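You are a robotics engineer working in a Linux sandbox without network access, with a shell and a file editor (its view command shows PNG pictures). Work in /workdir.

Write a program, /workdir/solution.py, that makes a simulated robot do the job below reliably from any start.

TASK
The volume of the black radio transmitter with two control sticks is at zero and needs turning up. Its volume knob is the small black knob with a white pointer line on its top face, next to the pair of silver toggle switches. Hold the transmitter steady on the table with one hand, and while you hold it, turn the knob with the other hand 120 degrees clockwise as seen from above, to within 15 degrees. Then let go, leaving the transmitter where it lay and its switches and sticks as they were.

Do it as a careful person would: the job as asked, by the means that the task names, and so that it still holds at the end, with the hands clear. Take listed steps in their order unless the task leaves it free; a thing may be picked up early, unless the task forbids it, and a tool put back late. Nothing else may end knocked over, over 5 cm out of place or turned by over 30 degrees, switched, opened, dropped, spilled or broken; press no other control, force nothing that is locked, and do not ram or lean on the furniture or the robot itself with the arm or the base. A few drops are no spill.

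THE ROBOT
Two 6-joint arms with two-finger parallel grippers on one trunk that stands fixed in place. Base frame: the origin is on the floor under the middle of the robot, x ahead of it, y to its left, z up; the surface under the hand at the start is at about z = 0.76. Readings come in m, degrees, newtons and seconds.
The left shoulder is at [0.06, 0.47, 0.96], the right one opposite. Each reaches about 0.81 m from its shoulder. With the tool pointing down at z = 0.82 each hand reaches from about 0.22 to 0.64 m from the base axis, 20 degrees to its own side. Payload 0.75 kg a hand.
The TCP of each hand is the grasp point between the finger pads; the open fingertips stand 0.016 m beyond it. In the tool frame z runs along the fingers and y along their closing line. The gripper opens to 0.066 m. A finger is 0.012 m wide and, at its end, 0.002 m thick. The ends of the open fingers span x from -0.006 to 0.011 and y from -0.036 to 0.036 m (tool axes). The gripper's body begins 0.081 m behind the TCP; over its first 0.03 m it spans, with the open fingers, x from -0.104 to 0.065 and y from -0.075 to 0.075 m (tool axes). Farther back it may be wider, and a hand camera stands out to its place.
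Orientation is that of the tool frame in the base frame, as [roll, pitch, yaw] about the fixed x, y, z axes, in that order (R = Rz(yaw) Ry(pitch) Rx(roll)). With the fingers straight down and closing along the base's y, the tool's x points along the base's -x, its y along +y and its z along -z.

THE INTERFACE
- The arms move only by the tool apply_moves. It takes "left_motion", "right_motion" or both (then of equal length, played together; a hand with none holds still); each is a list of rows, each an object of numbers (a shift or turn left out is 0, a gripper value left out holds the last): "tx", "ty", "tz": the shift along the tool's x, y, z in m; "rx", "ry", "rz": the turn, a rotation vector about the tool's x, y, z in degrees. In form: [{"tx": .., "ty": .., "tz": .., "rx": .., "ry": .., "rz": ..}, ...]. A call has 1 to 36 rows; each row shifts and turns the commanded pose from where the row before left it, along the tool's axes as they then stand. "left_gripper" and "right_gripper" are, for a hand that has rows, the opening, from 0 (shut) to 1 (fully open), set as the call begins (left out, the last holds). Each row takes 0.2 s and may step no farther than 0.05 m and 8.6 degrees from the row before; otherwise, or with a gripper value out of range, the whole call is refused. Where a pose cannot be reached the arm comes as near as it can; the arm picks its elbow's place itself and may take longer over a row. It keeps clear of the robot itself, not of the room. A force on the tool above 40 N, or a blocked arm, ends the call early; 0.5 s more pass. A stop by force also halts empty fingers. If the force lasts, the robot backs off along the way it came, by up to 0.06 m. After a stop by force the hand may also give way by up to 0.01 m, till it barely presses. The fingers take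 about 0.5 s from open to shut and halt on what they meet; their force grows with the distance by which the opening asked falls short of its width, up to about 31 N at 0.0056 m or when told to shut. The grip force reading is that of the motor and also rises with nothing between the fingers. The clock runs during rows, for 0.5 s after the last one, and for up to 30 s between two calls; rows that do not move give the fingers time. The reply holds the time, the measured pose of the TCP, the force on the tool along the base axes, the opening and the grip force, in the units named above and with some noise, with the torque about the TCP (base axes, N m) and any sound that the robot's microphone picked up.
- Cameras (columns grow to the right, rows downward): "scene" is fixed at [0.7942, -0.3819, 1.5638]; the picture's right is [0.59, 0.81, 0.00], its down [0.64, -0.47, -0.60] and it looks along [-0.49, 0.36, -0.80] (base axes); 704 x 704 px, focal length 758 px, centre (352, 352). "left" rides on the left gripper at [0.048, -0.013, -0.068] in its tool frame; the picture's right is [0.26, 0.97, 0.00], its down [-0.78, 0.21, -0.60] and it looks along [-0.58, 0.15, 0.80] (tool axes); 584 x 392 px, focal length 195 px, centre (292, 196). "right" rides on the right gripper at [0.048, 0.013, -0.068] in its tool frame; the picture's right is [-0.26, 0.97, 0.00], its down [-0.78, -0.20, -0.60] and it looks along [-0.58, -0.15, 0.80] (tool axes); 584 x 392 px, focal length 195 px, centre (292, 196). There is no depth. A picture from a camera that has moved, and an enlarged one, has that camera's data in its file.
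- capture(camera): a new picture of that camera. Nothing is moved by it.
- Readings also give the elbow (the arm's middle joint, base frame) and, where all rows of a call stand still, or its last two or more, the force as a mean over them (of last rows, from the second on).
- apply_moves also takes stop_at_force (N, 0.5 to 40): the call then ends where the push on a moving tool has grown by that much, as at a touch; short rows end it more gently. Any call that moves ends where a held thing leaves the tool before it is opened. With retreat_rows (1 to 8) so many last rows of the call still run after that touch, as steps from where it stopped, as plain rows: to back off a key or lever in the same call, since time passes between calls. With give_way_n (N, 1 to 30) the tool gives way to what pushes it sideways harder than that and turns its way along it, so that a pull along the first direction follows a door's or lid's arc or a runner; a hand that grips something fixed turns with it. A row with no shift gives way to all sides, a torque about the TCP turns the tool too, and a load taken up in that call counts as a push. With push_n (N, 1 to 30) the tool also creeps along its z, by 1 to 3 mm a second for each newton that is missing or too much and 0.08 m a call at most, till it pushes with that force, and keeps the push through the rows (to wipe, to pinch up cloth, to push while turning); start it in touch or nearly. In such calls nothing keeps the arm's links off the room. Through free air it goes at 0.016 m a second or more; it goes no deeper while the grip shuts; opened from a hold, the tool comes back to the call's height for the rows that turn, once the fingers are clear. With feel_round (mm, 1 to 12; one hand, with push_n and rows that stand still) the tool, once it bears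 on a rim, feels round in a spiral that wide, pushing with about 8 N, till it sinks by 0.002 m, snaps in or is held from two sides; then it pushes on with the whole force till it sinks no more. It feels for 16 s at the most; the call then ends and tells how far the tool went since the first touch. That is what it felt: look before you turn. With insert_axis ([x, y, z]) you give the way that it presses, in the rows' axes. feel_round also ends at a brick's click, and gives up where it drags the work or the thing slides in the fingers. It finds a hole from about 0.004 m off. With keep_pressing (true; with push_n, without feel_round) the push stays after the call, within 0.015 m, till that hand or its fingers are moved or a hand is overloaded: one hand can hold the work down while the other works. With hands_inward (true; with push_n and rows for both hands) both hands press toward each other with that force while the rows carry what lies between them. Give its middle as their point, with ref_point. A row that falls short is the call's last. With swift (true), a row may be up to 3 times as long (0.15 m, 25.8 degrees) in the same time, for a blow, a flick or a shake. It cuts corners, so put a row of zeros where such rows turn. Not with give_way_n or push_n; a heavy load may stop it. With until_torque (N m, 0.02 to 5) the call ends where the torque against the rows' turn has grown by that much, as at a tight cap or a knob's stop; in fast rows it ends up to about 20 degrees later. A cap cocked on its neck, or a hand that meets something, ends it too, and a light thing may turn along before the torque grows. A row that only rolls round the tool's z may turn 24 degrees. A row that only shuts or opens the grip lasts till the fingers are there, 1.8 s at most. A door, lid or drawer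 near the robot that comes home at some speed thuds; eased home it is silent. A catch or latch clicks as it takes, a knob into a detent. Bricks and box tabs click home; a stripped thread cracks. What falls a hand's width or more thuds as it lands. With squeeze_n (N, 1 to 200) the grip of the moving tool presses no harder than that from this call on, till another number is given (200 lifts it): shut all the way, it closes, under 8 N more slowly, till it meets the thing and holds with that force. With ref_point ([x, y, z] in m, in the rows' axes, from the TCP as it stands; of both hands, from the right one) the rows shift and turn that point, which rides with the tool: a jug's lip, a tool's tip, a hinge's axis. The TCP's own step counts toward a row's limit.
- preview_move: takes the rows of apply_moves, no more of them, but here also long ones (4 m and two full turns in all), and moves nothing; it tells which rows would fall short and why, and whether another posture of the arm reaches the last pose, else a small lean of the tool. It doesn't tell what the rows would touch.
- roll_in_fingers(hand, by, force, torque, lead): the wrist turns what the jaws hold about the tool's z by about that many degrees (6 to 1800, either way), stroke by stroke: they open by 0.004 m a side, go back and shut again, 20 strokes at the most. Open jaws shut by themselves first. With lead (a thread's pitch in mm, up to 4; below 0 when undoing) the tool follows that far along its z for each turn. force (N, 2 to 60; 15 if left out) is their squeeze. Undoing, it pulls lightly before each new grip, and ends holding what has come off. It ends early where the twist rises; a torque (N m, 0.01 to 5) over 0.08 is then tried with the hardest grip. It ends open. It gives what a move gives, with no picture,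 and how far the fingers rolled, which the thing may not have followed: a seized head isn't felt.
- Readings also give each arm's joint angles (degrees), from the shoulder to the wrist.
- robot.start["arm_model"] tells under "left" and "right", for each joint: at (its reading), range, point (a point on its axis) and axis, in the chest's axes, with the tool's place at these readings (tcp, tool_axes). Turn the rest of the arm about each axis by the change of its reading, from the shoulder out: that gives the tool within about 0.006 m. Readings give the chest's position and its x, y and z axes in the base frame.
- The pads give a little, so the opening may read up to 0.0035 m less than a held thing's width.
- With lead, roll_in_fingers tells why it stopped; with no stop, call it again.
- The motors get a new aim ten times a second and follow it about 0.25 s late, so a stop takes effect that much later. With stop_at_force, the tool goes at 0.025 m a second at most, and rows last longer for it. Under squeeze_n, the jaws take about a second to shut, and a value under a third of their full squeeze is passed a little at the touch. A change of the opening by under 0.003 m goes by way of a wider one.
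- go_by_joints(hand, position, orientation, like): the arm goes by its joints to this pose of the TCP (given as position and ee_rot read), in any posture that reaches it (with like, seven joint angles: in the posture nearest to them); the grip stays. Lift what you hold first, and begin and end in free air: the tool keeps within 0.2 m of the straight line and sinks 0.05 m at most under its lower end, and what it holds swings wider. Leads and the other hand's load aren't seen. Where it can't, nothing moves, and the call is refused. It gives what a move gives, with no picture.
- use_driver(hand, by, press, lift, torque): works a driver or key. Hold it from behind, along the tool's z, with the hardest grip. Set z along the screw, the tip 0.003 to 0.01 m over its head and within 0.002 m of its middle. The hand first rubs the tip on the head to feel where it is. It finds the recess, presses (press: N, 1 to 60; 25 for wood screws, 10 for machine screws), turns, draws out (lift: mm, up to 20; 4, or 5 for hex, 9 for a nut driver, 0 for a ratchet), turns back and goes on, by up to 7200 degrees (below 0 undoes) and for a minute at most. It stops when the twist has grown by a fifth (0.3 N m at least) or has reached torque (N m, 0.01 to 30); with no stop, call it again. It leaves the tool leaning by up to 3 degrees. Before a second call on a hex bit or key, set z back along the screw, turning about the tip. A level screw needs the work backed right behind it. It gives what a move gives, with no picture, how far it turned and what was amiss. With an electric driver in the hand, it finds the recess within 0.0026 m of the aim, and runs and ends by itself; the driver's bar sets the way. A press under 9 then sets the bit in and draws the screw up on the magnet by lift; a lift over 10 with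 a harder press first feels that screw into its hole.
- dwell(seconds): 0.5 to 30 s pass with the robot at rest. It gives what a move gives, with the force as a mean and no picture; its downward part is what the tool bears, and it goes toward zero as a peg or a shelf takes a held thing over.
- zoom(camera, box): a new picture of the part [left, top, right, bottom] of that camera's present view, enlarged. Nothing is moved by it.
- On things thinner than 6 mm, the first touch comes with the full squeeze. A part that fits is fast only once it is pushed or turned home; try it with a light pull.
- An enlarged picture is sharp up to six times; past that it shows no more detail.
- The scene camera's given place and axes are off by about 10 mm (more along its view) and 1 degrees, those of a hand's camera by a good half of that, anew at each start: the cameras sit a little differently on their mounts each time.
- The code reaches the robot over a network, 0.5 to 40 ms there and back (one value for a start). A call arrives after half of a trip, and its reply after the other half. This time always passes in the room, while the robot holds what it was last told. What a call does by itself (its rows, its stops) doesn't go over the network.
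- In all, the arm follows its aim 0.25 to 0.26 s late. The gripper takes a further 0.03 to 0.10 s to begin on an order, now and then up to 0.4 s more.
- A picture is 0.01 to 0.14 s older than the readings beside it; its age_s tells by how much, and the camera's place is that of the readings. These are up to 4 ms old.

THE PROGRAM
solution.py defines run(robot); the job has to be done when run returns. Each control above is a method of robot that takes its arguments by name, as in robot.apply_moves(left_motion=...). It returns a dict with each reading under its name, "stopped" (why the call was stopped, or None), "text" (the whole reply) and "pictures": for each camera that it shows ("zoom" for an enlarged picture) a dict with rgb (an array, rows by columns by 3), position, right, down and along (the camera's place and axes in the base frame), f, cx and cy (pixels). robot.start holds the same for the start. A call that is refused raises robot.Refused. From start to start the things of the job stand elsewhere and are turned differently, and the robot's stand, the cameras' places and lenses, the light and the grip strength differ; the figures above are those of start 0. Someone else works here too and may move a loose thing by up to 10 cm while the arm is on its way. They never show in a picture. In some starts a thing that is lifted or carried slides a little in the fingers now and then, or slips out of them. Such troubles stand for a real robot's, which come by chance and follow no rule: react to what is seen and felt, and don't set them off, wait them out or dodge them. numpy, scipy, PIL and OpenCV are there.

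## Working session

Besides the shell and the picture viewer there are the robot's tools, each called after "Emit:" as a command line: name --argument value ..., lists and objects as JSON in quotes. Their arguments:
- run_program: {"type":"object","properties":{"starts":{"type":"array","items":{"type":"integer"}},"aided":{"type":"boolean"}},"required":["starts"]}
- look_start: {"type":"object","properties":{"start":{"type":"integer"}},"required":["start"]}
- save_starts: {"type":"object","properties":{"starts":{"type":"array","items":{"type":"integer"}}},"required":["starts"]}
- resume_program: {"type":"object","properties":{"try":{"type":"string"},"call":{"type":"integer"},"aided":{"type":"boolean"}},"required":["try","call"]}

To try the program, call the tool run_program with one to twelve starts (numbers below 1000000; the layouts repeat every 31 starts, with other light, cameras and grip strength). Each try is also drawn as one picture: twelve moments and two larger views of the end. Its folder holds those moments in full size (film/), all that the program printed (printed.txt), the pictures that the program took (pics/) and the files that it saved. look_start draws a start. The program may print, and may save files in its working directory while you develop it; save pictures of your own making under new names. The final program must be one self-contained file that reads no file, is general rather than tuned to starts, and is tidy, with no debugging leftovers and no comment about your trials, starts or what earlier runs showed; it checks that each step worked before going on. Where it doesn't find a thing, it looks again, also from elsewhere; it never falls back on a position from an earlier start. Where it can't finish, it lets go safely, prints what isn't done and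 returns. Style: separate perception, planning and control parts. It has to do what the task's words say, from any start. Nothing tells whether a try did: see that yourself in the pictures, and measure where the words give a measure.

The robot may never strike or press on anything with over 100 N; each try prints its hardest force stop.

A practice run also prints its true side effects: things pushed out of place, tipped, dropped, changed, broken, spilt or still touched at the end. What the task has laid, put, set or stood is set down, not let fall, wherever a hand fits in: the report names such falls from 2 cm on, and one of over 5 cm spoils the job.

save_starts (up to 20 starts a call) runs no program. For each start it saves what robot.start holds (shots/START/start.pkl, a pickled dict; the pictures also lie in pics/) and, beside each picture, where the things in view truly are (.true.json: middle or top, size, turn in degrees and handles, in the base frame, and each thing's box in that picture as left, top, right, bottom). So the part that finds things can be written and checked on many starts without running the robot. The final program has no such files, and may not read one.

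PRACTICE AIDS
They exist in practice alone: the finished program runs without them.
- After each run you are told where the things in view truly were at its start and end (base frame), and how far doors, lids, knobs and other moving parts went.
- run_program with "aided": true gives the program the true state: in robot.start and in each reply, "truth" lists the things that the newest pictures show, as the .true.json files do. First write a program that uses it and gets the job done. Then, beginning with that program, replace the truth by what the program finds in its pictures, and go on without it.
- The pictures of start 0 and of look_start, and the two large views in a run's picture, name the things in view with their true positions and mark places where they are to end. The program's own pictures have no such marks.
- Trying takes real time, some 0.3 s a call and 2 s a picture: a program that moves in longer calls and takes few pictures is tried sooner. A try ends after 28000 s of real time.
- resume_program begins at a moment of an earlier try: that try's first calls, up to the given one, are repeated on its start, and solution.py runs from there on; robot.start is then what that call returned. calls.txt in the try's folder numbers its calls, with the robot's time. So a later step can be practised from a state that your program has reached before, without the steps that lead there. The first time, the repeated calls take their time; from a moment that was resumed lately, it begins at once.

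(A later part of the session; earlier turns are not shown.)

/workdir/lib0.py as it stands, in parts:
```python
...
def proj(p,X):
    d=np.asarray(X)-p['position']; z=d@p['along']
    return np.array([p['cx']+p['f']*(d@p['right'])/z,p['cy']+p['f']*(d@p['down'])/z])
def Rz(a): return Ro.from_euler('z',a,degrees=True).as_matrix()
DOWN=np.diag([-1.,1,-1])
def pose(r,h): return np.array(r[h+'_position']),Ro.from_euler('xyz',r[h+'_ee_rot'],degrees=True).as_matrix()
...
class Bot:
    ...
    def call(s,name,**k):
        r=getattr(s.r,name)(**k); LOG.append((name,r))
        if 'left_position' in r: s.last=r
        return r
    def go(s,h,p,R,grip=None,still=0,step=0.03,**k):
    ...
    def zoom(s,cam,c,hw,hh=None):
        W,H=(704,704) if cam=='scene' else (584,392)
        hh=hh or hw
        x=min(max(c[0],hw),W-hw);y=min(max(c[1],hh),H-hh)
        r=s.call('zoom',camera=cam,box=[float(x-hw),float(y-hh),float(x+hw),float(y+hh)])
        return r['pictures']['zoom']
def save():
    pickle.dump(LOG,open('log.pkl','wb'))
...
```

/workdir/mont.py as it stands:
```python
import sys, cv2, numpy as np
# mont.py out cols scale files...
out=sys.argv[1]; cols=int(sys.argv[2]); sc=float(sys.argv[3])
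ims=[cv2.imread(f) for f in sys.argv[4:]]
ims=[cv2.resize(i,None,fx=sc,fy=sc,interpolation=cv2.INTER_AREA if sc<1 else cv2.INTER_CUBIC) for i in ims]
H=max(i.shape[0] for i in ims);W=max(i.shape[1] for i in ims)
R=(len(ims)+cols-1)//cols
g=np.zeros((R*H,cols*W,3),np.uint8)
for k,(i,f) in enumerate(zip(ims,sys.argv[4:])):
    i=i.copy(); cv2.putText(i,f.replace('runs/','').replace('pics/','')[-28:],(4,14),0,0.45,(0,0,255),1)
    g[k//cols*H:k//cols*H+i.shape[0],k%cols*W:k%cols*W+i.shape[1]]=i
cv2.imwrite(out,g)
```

```bash
cd /workdir; cat > exp.py <<'E'
def run(robot):
    b=Bot(robot); s=robot.start
    tr={t['name']:t for t in s['truth']}
    p=s['pictures']['scene']
    T=tr['radio transmitter']; K=tr['transmitter volume knob']
    k=np.array(K['centre']); c=np.array(T['centre']); c[2]=0.812
    b.go('left',[0.3,0.40,1.05],DOWN)
    b.go('right',[0.3,-0.35,1.05],DOWN)
    b.zoom('scene',proj(p,c-[0,0,0.02]),130)
    for d in([-0.045,-0.05,0],[-0.045,0.05,0],[0.03,-0.06,-0.01],[0.03,0.06,-0.01]):
        b.zoom('scene',proj(p,c+d),62)
    # hand views
    for d,yaw in (([0.03,0,0.16],0),([0.09,0,0.16],0),([0.0,-0.04,0.08],0),([0.0,0.06,0.08],0),([0.07,0.0,0.08],0),([0.0,0.03,0.14],80),([0,-0.05,0.14],-80)):
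        b.go('right',c+d,Rz(yaw)@DOWN,grip=1.0,still=3)
        r=b.call('capture',camera='right');q=r['pictures']['right']
        b.zoom('right',proj(q,c+[-0.02,0,0]),135,90)
    # finger profiles against the table
    X=np.array([0.50,-0.12,0.93])
    v=X-p['position']; v/=np.linalg.norm(v)
    dn=np.array([0,0,-1.]); z=dn-v*(dn@v); z/=np.linalg.norm(z)
    R1=np.c_[v,np.cross(z,v),z]
    for R,g in((R1,1.0),(R1,0.2),(R1@Rz(-90),0.2)):
        r=b.go('right',X,R,grip=g,still=5)
        q,Q=pose(r,'right')
        b.zoom('scene',proj(p,q-Q[:,2]*0.01),70)
        b.zoom('scene',proj(p,q-Q[:,2]*0.07),190)
    save()
E
cat lib0.py exp.py > solution.py
```

```text
(no output)
```

Emit:
run_program --starts '[8]' --aided true

```text
start 8: the program ran to its end; ended at 34 s after 37 calls; force stops 0; side effects: none; picture: runs/006_start8/film.png
truly, at the start (base frame, m): radio transmitter middle [0.477, 0.058, 0.786], turned 58.0 degrees; transmitter volume knob middle [0.389, 0.061, 0.815], turned to 0.0 degrees (shut 0.0, open 240.0); transmitter mode switch middle [0.385, 0.038, 0.82], turned to -22.0 degrees (shut -22.0, open 22.0); transmitter arm switch middle [0.375, 0.052, 0.82], turned to -22.0 degrees (shut -22.0, open 22.0); throttle stick middle [0.433, 0.017, 0.828], turned to -25.0 degrees (shut -25.0, open 25.0); yaw gimbal middle [0.425, 0.022, 0.811], turned to 0.0 degrees (shut 0.0, open 25.0); transmitter calibrate button middle [0.485, 0.027, 0.816], slid to -0.0 (shut 0.0, open 0.001); transmitter backlight switch middle [0.448, 0.144, 0.82], turned to -22.0 degrees (shut -22.0, open 22.0); transmitter beeper button middle [0.492, 0.038, 0.816], slid to -0.0 (shut 0.0, open 0.001); pitch stick middle [0.487, 0.122, 0.83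], turned to 0.0 degrees (shut 0.0, open 25.0); transmitter bind button middle [0.5, 0.05, 0.816], slid to -0.0 (shut 0.0, open 0.001); transmitter power button middle [0.507, 0.062, 0.816], slid to -0.0 (shut 0.0, open 0.001); roll gimbal middle [0.487, 0.122, 0.811], turned to -0.0 degrees (shut 0.0, open 25.0)
truly, at the end (base frame, m): radio transmitter middle [0.477, 0.058, 0.786], turned 58.0 degrees; transmitter volume knob middle [0.389, 0.061, 0.815], turned to 0.0 degrees (shut 0.0, open 240.0); blue battery plug middle [0.538, -0.384, 0.764], turned -6.0 degrees; throttle stick middle [0.433, 0.017, 0.828], turned to -25.0 degrees (shut -25.0, open 25.0); yaw gimbal middle [0.425, 0.022, 0.811], turned to 0.0 degrees (shut 0.0, open 25.0); transmitter mode switch middle [0.385, 0.038, 0.82], turned to -22.0 degrees (shut -22.0, open 22.0); transmitter calibrate button middle [0.485, 0.027, 0.816], slid to -0.0 (shut 0.0, open 0.001); blue flight battery middle [0.575, -0.44, 0.777], turned -96.0 degrees; transmitter arm switch middle [0.375, 0.052, 0.82], turned to -22.0 degrees (shut -22.0, open 22.0); transmitter beeper button middle [0.492, 0.038, 0.816], slid to -0.0 (shut 0.0, open 0.001); blue battery minus lead middle [0.538, -0.483, 0.764]; blue battery plus lead middle [0.535, -0.489, 0.764]; transmitter bind button middle [0.5, 0.05, 0.816], slid to -0.0 (shut 0.0, open 0.001); transmitter power button middle [0.507, 0.062, 0.816], slid to -0.0 (shut 0.0, open 0.001); transmitter backlight switch middle [0.448, 0.144, 0.82], turned to -22.0 degrees (shut -22.0, open 22.0); pitch stick middle [0.487, 0.122, 0.83], turned to 0.0 degrees (shut 0.0, open 25.0)
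truly, parts that move: transmitter volume knob turns from 0 (shut) to 240 (open) degrees: 0 at the start, 0 to 0 on the way, 0 at the end; transmitter mode switch turns from -22 (shut) to 22 (open) degrees: -22 at the start, -22 to -22 on the way, -22 at the end; transmitter arm switch turns from -22 (shut) to 22 (open) degrees: -22 at the start, -22 to -22 on the way, -22 at the end; throttle stick turns from -25 (shut) to 25 (open) degrees: -25 at the start, -25 to -25 on the way, -25 at the end; yaw gimbal turns from 0 (shut) to 25 (open) degrees: 0 at the start, 0 to 0 on the way, 0 at the end; transmitter calibrate button slides from 0 (shut) to 1 (open) mm: -0 at the start, -0 to -0 on the way, -0 at the end; transmitter backlight switch turns from -22 (shut) to 22 (open) degrees: -22 at the start, -22 to -22 on the way, -22 at the end; transmitter beeper button slides from 0 (shut) to 1 (open) mm: -0 at the start, -0 to -0 on the way, -0 at the end
left err mm [ 1.1 -1.4 -2.4] rot [ 0.   1.  -0.1] F [12.4, -4.2, 6.1] J [16.3, -19.6, 0.0, 112.5, 0.3, 88.1, 16.1] None
right err mm [ 1.   2.9 -2.1] rot [ 0.2  0.8 -0.1] F [11.2, 7.1, 6.5] J [26.6, -16.3, 0.0, 109.5, 0.5, 87.4, 26.6] None
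right err mm [ -62.9 -124.5   26.1] rot [ 0.3  0.2 -0. ] F [-9.0, -10.2, -1.9] J [46.3, 53.8, 0.0, 14.9, 0.4, 111.2, 46.4] None
right err mm [-122.5 -124.1   26.5] rot [ 0.4  0.1 -0. ] F [-1.6, -3.7, 2.6] J [46.3, 54.8, 0.0, 12.8, 0.4, 112.2, 46.4] None
right err mm [-123.2 -124.7   11.2] rot [-0.9  1.1 -0.1] F [14.2, 15.2, -0.6] J [50.9, 26.9, 0.0, 82.2, 0.4, 72.4, 50.8] None
right err mm [-124.1 -126.1   23.6] rot [ 0.2  0.1 -0.1] F [-15.4, -24.3, -4.4] J [57.6, 42.8, 0.0, 51.8, 0.2, 85.2, 57.6] None
right err mm [-126.7 -124.3   12.3] rot [-0.7  0.9 -0.2] F [12.4, 14.0, 2.3] J [48.2, 42.7, 0.0, 54.2, 0.2, 84.2, 48.3] None
right err mm [-123.3 -124.8    3.9] rot [-1.6  1.5 -0.7] F [-1.1, -2.7, -9.9] J [55.7, 37.8, 0.0, 53.2, 0.3, 91.2, -23.6] None
right err mm [-125.  -123.    11.5] rot [-0.7  1.   0.4] F [13.7, 16.9, 1.5] J [50.4, 22.1, 0.0, 77.9, 0.4, 81.1, 129.9] None
right err mm [-124.  -123.8   18. ] rot [-0.3  0.6 -0.2] F [7.4, 12.4, -5.1] J [64.4, 17.2, 0.0, 118.1, -72.5, 79.4, 133.9] None
right err mm [-124.2 -123.7   18.2] rot [-0.3  0.6 -0.2] F [5.5, 5.3, -6.5] J [64.4, 17.2, 0.0, 118.1, -72.5, 79.4, 133.9] None
right err mm [-124.7 -123.7   18.7] rot [-0.2  0.3 -0.1] F [4.2, 9.4, -4.5] J [64.6, 17.1, 0.0, 118.3, -72.6, 79.5, 44.3] None
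```

```bash
cd /workdir; P=runs/006_start8/pics; ls $P/*.png | xargs -n1 basename | tr '\n' ' '; python3 mont.py pics/m.png 3 0.8 $(ls $P/*zoom.png | tail -6)
```

```text
000_left.png 000_right.png 000_scene.png 003_zoom.png 004_zoom.png 005_zoom.png 006_zoom.png 007_zoom.png 010_right.png 011_zoom.png 013_right.png 014_zoom.png 016_right.png 017_zoom.png 020_right.png 021_zoom.png 023_right.png 024_zoom.png 027_right.png 028_zoom.png 031_right.png 032_zoom.png 034_zoom.png 035_zoom.png 038_zoom.png 039_zoom.png 041_zoom.png 042_zoom.png 
```

View /workdir/pics/m.png

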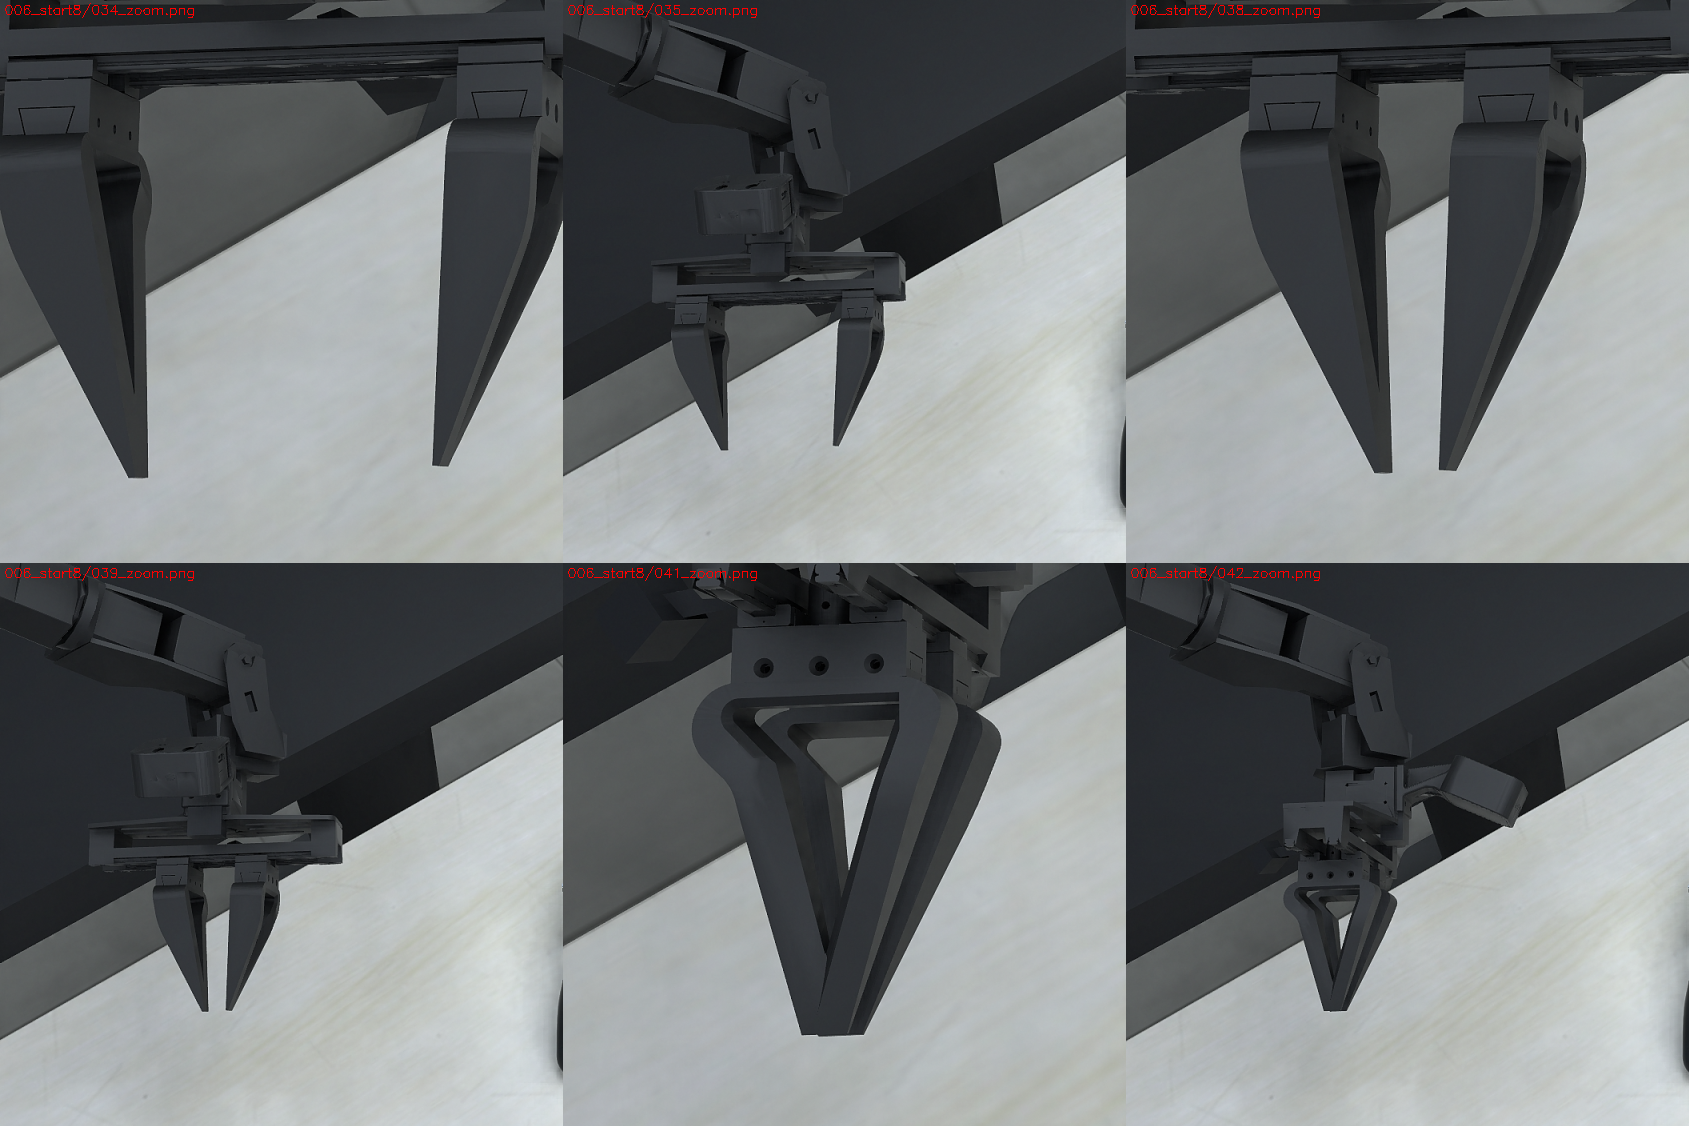

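```bash
cd /workdir; cat > exp.py <<'E'
def run(robot):
    b=Bot(robot); s=robot.start
    tr={t['name']:t for t in s['truth']}
    p=s['pictures']['scene']
    T=tr['radio transmitter']; K=tr['transmitter volume knob']
    k=np.array(K['centre']); c=np.array(T['centre']); c[2]=0.812
    Rt=Rz(T['yaw'])
    b.go('left',[0.3,0.45,1.05],DOWN)
    b.go('right',[0.3,-0.45,1.05],DOWN)
    sc=p['f']/np.linalg.norm(c-p['position'])
    b.zoom('scene',proj(p,c-[0,0,0.02]),0.135*sc)
    b.zoom('scene',proj(p,c+Rt@[0,0.03,0]),0.095*sc)
    b.zoom('scene',proj(p,c+Rt@[-0.04,0.05,0]),0.055*sc)
    save()
E
cat lib0.py exp.py > solution.py
```

```text
(no output)
```

Emit:
run_program --starts '[3,13,15,29]' --aided true

```text
start 3: the program ran to its end; ended at 5 s after 5 calls; force stops 0; side effects: none; picture: runs/007_start3/film.png
truly, at the start (base frame, m): radio transmitter middle [0.464, 0.007, 0.786], turned 39.0 degrees; transmitter volume knob middle [0.382, 0.039, 0.815], turned to 0.0 degrees (shut 0.0, open 240.0); transmitter backlight switch middle [0.466, 0.098, 0.82], turned to -22.0 degrees (shut -22.0, open 22.0); transmitter arm switch middle [0.366, 0.036, 0.82], turned to -22.0 degrees (shut -22.0, open 22.0); throttle stick middle [0.409, -0.017, 0.828], turned to -25.0 degrees (shut -25.0, open 25.0); transmitter mode switch middle [0.371, 0.019, 0.82], turned to -22.0 degrees (shut -22.0, open 22.0); pitch stick middle [0.495, 0.064, 0.83], turned to 0.0 degrees (shut 0.0, open 25.0); yaw gimbal middle [0.403, -0.01, 0.811], turned to 0.0 degrees (shut 0.0, open 25.0); roll gimbal middle [0.495, 0.064, 0.811], turned to -0.0 degrees (shut 0.0, open 25.0); transmitter calibrate button middle [0.461, -0.026, 0.816], slid to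 -0.0 (shut 0.0, open 0.001); transmitter beeper button middle [0.472, -0.017, 0.816], slid to -0.0 (shut 0.0, open 0.001); transmitter power button middle [0.494, 0.0, 0.816], slid to -0.0 (shut 0.0, open 0.001); transmitter bind button middle [0.483, -0.008, 0.816], slid to -0.0 (shut 0.0, open 0.001)
truly, at the end (base frame, m): radio transmitter middle [0.464, 0.007, 0.786], turned 39.0 degrees; transmitter volume knob middle [0.382, 0.039, 0.815], turned to 0.0 degrees (shut 0.0, open 240.0); blue battery plug middle [0.588, -0.434, 0.764], turned -6.0 degrees; blue battery plus lead middle [0.585, -0.539, 0.764]; blue battery minus lead middle [0.588, -0.533, 0.764]; blue flight battery middle [0.625, -0.49, 0.777], turned -96.0 degrees
truly, parts that move: transmitter volume knob turns from 0 (shut) to 240 (open) degrees: 0 at the start, 0 to 0 on the way, 0 at the end; transmitter backlight switch turns from -22 (shut) to 22 (open) degrees: -22 at the start, -22 to -22 on the way, -22 at the end; transmitter arm switch turns from -22 (shut) to 22 (open) degrees: -22 at the start, -22 to -22 on the way, -22 at the end; throttle stick turns from -25 (shut) to 25 (open) degrees: -25 at the start, -25 to -25 on the way, -25 at the end; transmitter mode switch turns from -22 (shut) to 22 (open) degrees: -22 at the start, -22 to -22 on the way, -22 at the end; pitch stick turns from 0 (shut) to 25 (open) degrees: 0 at the start, 0 to 0 on the way, 0 at the end; yaw gimbal turns from 0 (shut) to 25 (open) degrees: 0 at the start, 0 to 0 on the way, 0 at the end; roll gimbal turns from 0 (shut) to 25 (open) degrees: -0 at the start, -0 to -0 on the way, -0 at the end
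left err mm [ 2.2 -1.3 -0.6] rot [-0.3 -0.1 -0. ] F [11.6, -0.7, 6.1] J [4.8, -22.0, 0.0, 114.1, 0.3, 87.8, 4.7] None
right err mm [ 2.   1.7 -2.3] rot [ 0.7  0.9 -0.1] F [11.0, 1.3, 6.4] J [4.5, -21.4, 0.0, 114.0, 0.7, 88.3, 4.5] None

start 13: the program ran to its end; ended at 6 s after 5 calls; force stops 0; side effects: none; picture: runs/007_start13/film.png
truly, at the start (base frame, m): radio transmitter middle [0.422, 0.032, 0.786], turned 70.0 degrees; transmitter volume knob middle [0.335, 0.018, 0.815], turned to 0.0 degrees (shut 0.0, open 240.0); throttle stick middle [0.387, -0.017, 0.828], turned to -25.0 degrees (shut -25.0, open 25.0); transmitter mode switch middle [0.336, -0.005, 0.82], turned to -22.0 degrees (shut -22.0, open 22.0); transmitter arm switch middle [0.323, 0.007, 0.82], turned to -22.0 degrees (shut -22.0, open 22.0); yaw gimbal middle [0.378, -0.014, 0.811], turned to 0.0 degrees (shut 0.0, open 25.0); transmitter calibrate button middle [0.437, 0.003, 0.816], slid to -0.0 (shut 0.0, open 0.001); transmitter backlight switch middle [0.377, 0.111, 0.82], turned to -22.0 degrees (shut -22.0, open 22.0); transmitter beeper button middle [0.441, 0.016, 0.816], slid to -0.0 (shut 0.0, open 0.001); pitch stick middle [0.42, 0.098, 0.83], turned to 0.0 degrees (shut 0.0, open 25.0); transmitter bind button middle [0.446, 0.029, 0.816], slid to -0.0 (shut 0.0, open 0.001); transmitter power button middle [0.451, 0.042, 0.816], slid to -0.0 (shut 0.0, open 0.001); roll gimbal middle [0.42, 0.098, 0.811], turned to -0.0 degrees (shut 0.0, open 25.0)
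truly, at the end (base frame, m): radio transmitter middle [0.422, 0.032, 0.786], turned 70.0 degrees; transmitter volume knob middle [0.335, 0.018, 0.815], turned to 0.0 degrees (shut 0.0, open 240.0); blue battery plug middle [0.538, -0.434, 0.764], turned -6.0 degrees; blue battery plus lead middle [0.535, -0.539, 0.764]; blue battery minus lead middle [0.538, -0.533, 0.764]; blue flight battery middle [0.575, -0.49, 0.777], turned -96.0 degrees; pitch stick middle [0.42, 0.098, 0.83], turned to 0.0 degrees (shut 0.0, open 25.0); green battery plug middle [0.635, -0.452, 0.764], turned 2.0 degrees; roll gimbal middle [0.42, 0.098, 0.811], turned to -0.0 degrees (shut 0.0, open 25.0); front right motor middle [0.737, 0.377, 0.97], turned to -0.0 degrees (shut 0.0, open 360.0)
truly, parts that move: transmitter volume knob turns from 0 (shut) to 240 (open) degrees: 0 at the start, 0 to 0 on the way, 0 at the end; throttle stick turns from -25 (shut) to 25 (open) degrees: -25 at the start, -25 to -25 on the way, -25 at the end; transmitter mode switch turns from -22 (shut) to 22 (open) degrees: -22 at the start, -22 to -22 on the way, -22 at the end; transmitter arm switch turns from -22 (shut) to 22 (open) degrees: -22 at the start, -22 to -22 on the way, -22 at the end; yaw gimbal turns from 0 (shut) to 25 (open) degrees: 0 at the start, 0 to 0 on the way, 0 at the end; transmitter calibrate button slides from 0 (shut) to 1 (open) mm: -0 at the start, -0 to -0 on the way, -0 at the end; transmitter backlight switch turns from -22 (shut) to 22 (open) degrees: -22 at the start, -22 to -22 on the way, -22 at the end; transmitter beeper button slides from 0 (shut) to 1 (open) mm: -0 at the start, -0 to -0 on the way, -0 at the end
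left err mm [ 0.9 -1.4 -2. ] rot [-0.3  1.   0. ] F [13.3, -1.3, 6.7] J [4.8, -21.5, 0.0, 114.1, 0.3, 88.4, 4.8] None
right err mm [ 2.4  1.8 -1.8] rot [ 0.6  0.2 -0. ] F [11.5, 0.3, 3.3] J [4.7, -21.7, 0.0, 114.1, 0.6, 87.8, 4.6] None

start 15: the program ran to its end; ended at 5 s after 5 calls; force stops 0; side effects: none; picture: runs/007_start15/film.png
truly, at the start (base frame, m): radio transmitter middle [0.438, 0.207, 0.786], turned 73.0 degrees; transmitter volume knob middle [0.351, 0.188, 0.815], turned to 0.0 degrees (shut 0.0, open 240.0); transmitter backlight switch middle [0.388, 0.284, 0.82], turned to -22.0 degrees (shut -22.0, open 22.0); pitch stick middle [0.431, 0.272, 0.83], turned to 0.0 degrees (shut 0.0, open 25.0); transmitter mode switch middle [0.353, 0.165, 0.82], turned to -22.0 degrees (shut -22.0, open 22.0); transmitter arm switch middle [0.34, 0.176, 0.82], turned to -22.0 degrees (shut -22.0, open 22.0); throttle stick middle [0.405, 0.156, 0.828], turned to -25.0 degrees (shut -25.0, open 25.0); yaw gimbal middle [0.396, 0.159, 0.811], turned to 0.0 degrees (shut 0.0, open 25.0); roll gimbal middle [0.431, 0.272, 0.811], turned to -0.0 degrees (shut 0.0, open 25.0); transmitter power button middle [0.466, 0.219, 0.816], slid to -0.0 (shut 0.0, open 0.001); transmitter bind button middle [0.461, 0.205, 0.816], slid to -0.0 (shut 0.0, open 0.001); transmitter calibrate button middle [0.453, 0.179, 0.816], slid to -0.0 (shut 0.0, open 0.001); transmitter beeper button middle [0.457, 0.192, 0.816], slid to -0.0 (shut 0.0, open 0.001)
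truly, at the end (base frame, m): radio transmitter middle [0.438, 0.207, 0.786], turned 73.0 degrees; transmitter volume knob middle [0.351, 0.188, 0.815], turned to 0.0 degrees (shut 0.0, open 240.0); transmitter backlight switch middle [0.388, 0.284, 0.82], turned to -22.0 degrees (shut -22.0, open 22.0); pitch stick middle [0.431, 0.272, 0.83], turned to 0.0 degrees (shut 0.0, open 25.0); roll gimbal middle [0.431, 0.272, 0.811], turned to -0.0 degrees (shut 0.0, open 25.0); transmitter arm switch middle [0.34, 0.176, 0.82], turned to -22.0 degrees (shut -22.0, open 22.0); transmitter power button middle [0.466, 0.219, 0.816], slid to -0.0 (shut 0.0, open 0.001); transmitter mode switch middle [0.353, 0.165, 0.82], turned to -22.0 degrees (shut -22.0, open 22.0); transmitter bind button middle [0.461, 0.205, 0.816], slid to -0.0 (shut 0.0, open 0.001); transmitter beeper button middle [0.457, 0.192, 0.816], slid to -0.0 (shut 0.0, open 0.001); throttle stick middle [0.405, 0.156, 0.828], turned to -25.0 degrees (shut -25.0, open 25.0); yaw gimbal middle [0.396, 0.159, 0.811], turned to 0.0 degrees (shut 0.0, open 25.0); transmitter calibrate button middle [0.453, 0.179, 0.816], slid to -0.0 (shut 0.0, open 0.001)
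truly, parts that move: transmitter volume knob turns from 0 (shut) to 240 (open) degrees: 0 at the start, 0 to 0 on the way, 0 at the end; transmitter backlight switch turns from -22 (shut) to 22 (open) degrees: -22 at the start, -22 to -22 on the way, -22 at the end; pitch stick turns from 0 (shut) to 25 (open) degrees: 0 at the start, 0 to 0 on the way, 0 at the end; transmitter mode switch turns from -22 (shut) to 22 (open) degrees: -22 at the start, -22 to -22 on the way, -22 at the end; transmitter arm switch turns from -22 (shut) to 22 (open) degrees: -22 at the start, -22 to -22 on the way, -22 at the end; throttle stick turns from -25 (shut) to 25 (open) degrees: -25 at the start, -25 to -25 on the way, -25 at the end; yaw gimbal turns from 0 (shut) to 25 (open) degrees: 0 at the start, 0 to 0 on the way, 0 at the end; roll gimbal turns from 0 (shut) to 25 (open) degrees: -0 at the start, -0 to -0 on the way, -0 at the end
left err mm [ 2.1 -1.  -0.8] rot [-0.2  0.7 -0.1] F [12.9, -1.5, 6.6] J [4.8, -21.5, 0.0, 113.8, 0.2, 88.4, 4.7] None
right err mm [ 0.2  0.2 -3.4] rot [ 0.9  0.5 -0. ] F [12.9, 0.2, 3.0] J [4.0, -22.0, 0.0, 114.7, 1.0, 87.8, 3.9] None

start 29: the program ran to its end; ended at 6 s after 5 calls; force stops 0; side effects: none; picture: runs/007_start29/film.png
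truly, at the start (base frame, m): radio transmitter middle [0.448, 0.048, 0.786], turned 134.0 degrees; transmitter volume knob middle [0.424, -0.037, 0.815], turned to 0.0 degrees (shut 0.0, open 240.0); transmitter arm switch middle [0.428, -0.053, 0.82], turned to -22.0 degrees (shut -22.0, open 22.0); transmitter mode switch middle [0.444, -0.046, 0.82], turned to -22.0 degrees (shut -22.0, open 22.0); transmitter backlight switch middle [0.357, 0.041, 0.82], turned to -22.0 degrees (shut -22.0, open 22.0); pitch stick middle [0.388, 0.073, 0.83], turned to 0.0 degrees (shut 0.0, open 25.0); throttle stick middle [0.477, -0.005, 0.828], turned to -25.0 degrees (shut -25.0, open 25.0); yaw gimbal middle [0.47, -0.011, 0.811], turned to 0.0 degrees (shut 0.0, open 25.0); roll gimbal middle [0.388, 0.073, 0.811], turned to -0.0 degrees (shut 0.0, open 25.0); transmitter calibrate button middle [0.48, 0.048, 0.816], slid to -0.0 (shut 0.0, open 0.001); transmitter power button middle [0.451, 0.078, 0.816], slid to -0.0 (shut 0.0, open 0.001); transmitter beeper button middle [0.471, 0.058, 0.816], slid to -0.0 (shut 0.0, open 0.001); transmitter bind button middle [0.461, 0.068, 0.816], slid to -0.0 (shut 0.0, open 0.001)
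truly, at the end (base frame, m): radio transmitter middle [0.448, 0.048, 0.786], turned 134.0 degrees; transmitter volume knob middle [0.424, -0.037, 0.815], turned to 0.0 degrees (shut 0.0, open 240.0); blue battery plug middle [0.538, -0.484, 0.764], turned -6.0 degrees; blue battery minus lead middle [0.538, -0.583, 0.764]; blue battery plus lead middle [0.535, -0.589, 0.764]; blue flight battery middle [0.575, -0.54, 0.777], turned -96.0 degrees; green battery plug middle [0.635, -0.502, 0.764], turned 2.0 degrees; goggles head pad middle [0.603, 0.59, 0.763], turned -80.0 degrees; pitch stick middle [0.388, 0.073, 0.83], turned to 0.0 degrees (shut 0.0, open 25.0); roll gimbal middle [0.388, 0.073, 0.811], turned to -0.0 degrees (shut 0.0, open 25.0)
truly, parts that move: transmitter volume knob turns from 0 (shut) to 240 (open) degrees: 0 at the start, 0 to 0 on the way, 0 at the end; transmitter arm switch turns from -22 (shut) to 22 (open) degrees: -22 at the start, -22 to -22 on the way, -22 at the end; transmitter mode switch turns from -22 (shut) to 22 (open) degrees: -22 at the start, -22 to -22 on the way, -22 at the end; transmitter backlight switch turns from -22 (shut) to 22 (open) degrees: -22 at the start, -22 to -22 on the way, -22 at the end; pitch stick turns from 0 (shut) to 25 (open) degrees: 0 at the start, 0 to 0 on the way, 0 at the end; throttle stick turns from -25 (shut) to 25 (open) degrees: -25 at the start, -25 to -25 on the way, -25 at the end; yaw gimbal turns from 0 (shut) to 25 (open) degrees: 0 at the start, 0 to 0 on the way, 0 at the end; roll gimbal turns from 0 (shut) to 25 (open) degrees: -0 at the start, -0 to -0 on the way, -0 at the end
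left err mm [-0.7 -1.6 -2.7] rot [-0.6  0.8  0. ] F [12.3, -0.1, 6.5] J [4.6, -21.9, 0.0, 114.5, 0.7, 88.2, 4.5] None
right err mm [ 2.8  2.8 -3.5] rot [0.7 0.4 0.1] F [13.8, 1.8, 4.6] J [4.8, -21.5, 0.0, 114.3, 0.7, 87.5, 4.6] None
```

```bash
cd /workdir; cat > dev.py <<'E'
import json, numpy as np, cv2, glob, pickle, os
from scipy.spatial.transform import Rotation as Ro
np.set_printoptions(precision=2,suppress=True,linewidth=170)
POSES=np.load('/workdir/poses.npy')
def Rz(a): return Ro.from_euler('z',a,degrees=True).as_matrix()
def load(f):
    p=json.load(open(f[:-4]+'.json')); p={k:np.array(v) if isinstance(v,list) else v for k,v in p.items()}
    p['rgb']=cv2.imread(f)[...,::-1].copy(); p['file']=f
    return p
def cam_of(p,start):
    """R,t: transmitter mm -> camera mm (face at z=0 <-> 0.812)"""
    x,y,a=POSES[start%31]
    C=np.array([p['right'],p['down'],p['along']]); u,_,v=np.linalg.svd(C); C=u@v
    return C@Rz(a), C@(np.array([x,y,0.812])-p['position'])*1000
def pr(p,R,t,X):
    Y=np.asarray(X,float)@R.T+t
    return Y[...,:2]/Y[...,2:]*p['f']+[p['cx']-.5,p['cy']-.5]
def rect(p,R,t,x0,x1,y0,y1,s,z=0,gam=0.6,grid=10):
    xs=x0+(np.arange(int((x1-x0)*s)))/s; ys=y1-(np.arange(int((y1-y0)*s)))/s
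    X,Y=np.meshgrid(xs,ys); uv=pr(p,R,t,np.dstack([X,Y,X*0+z])).astype(np.float32)
    im=cv2.remap(p['rgb'],uv[...,0],uv[...,1],cv2.INTER_CUBIC)
    im=(255*(im/255.)**gam).astype(np.uint8)
    if grid:
        for x in range(int(np.ceil(x0/grid))*grid,int(x1),grid):
            for y in range(int(np.ceil(y0/grid))*grid,int(y1),grid):
                cv2.drawMarker(im,(int(round((x-x0)*s)),int(round((y1-y)*s))),(0,255,0),0,5)
            cv2.putText(im,str(x),(int((x-x0)*s)-10,12),0,0.4,(255,0,0),1)
        for y in range(int(np.ceil(y0/grid))*grid,int(y1),grid):
            cv2.putText(im,str(y),(0,int((y1-y)*s)+4),0,0.4,(255,0,0),1)
    return im
def wr(f,im): cv2.imwrite(f,np.ascontiguousarray(im[...,::-1]))
E
python3 - <<'E'
from dev import *
ims=[]
for f,s in [('runs/006_start8/pics/003_zoom.png',8),(sorted(glob.glob('runs/007_start3/pics/*zoom.png'))[0],3),(sorted(glob.glob('runs/007_start13/pics/*zoom.png'))[0],13),(sorted(glob.glob('runs/007_start29/pics/*zoom.png'))[0],29)]:
    p=load(f); R,t=cam_of(p,s); print((-R.T@t))
    ims.append(rect(p,R,t,-130,130,-120,110,3.4,grid=20))
wr('pics/m.png',np.vstack([np.hstack(ims[:2]),np.hstack(ims[2:])]))
E
```

```text
[-132.44 -349.99  791.7 ]
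[403.27 223.83 790.9 ]
[115.12 547.64 760.2 ]
[ 483.69 -320.27  606.2 ]
```

View /workdir/pics/m.png

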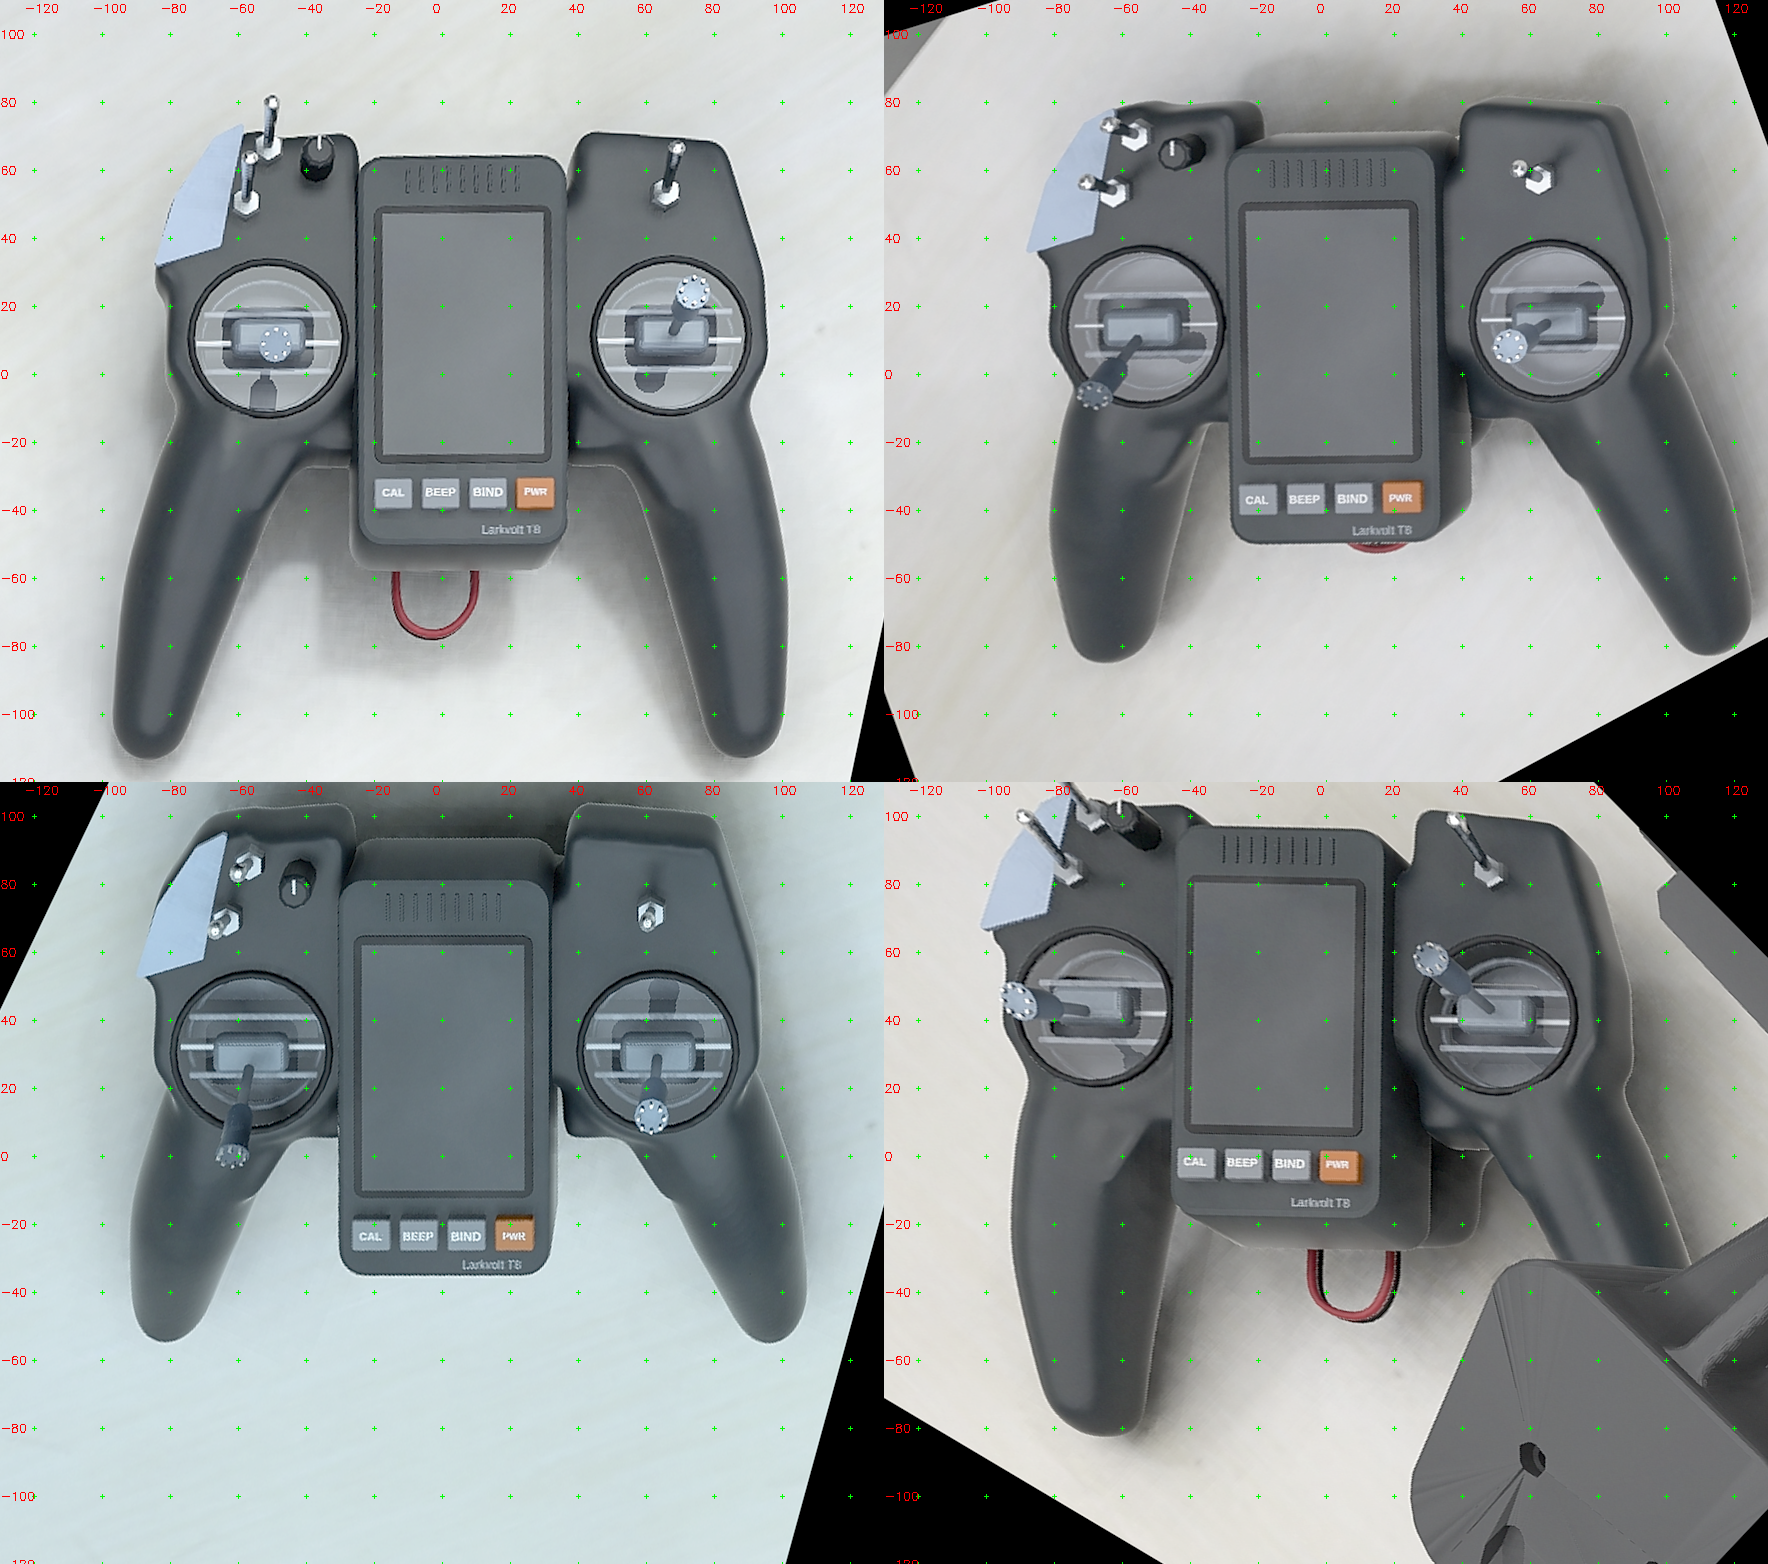

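```bash
cd /workdir; python3 - <<'E'
from dev import *
f=sorted(glob.glob('runs/007_start3/pics/*zoom.png'))
p=load(f[1]); R,t=cam_of(p,3); t=t+R@[5.5,-11.3,0]
a=rect(p,R,t,-95,95,-45,100,6,grid=10)
p=load(f[2]); R,t=cam_of(p,3); t=t+R@[5.5,-11.3,0]
b=rect(p,R,t,-90,-25,27.5,100,12,grid=5)
wr('pics/m.png',np.hstack([a,b]))
E
```

```text
(no output)
```

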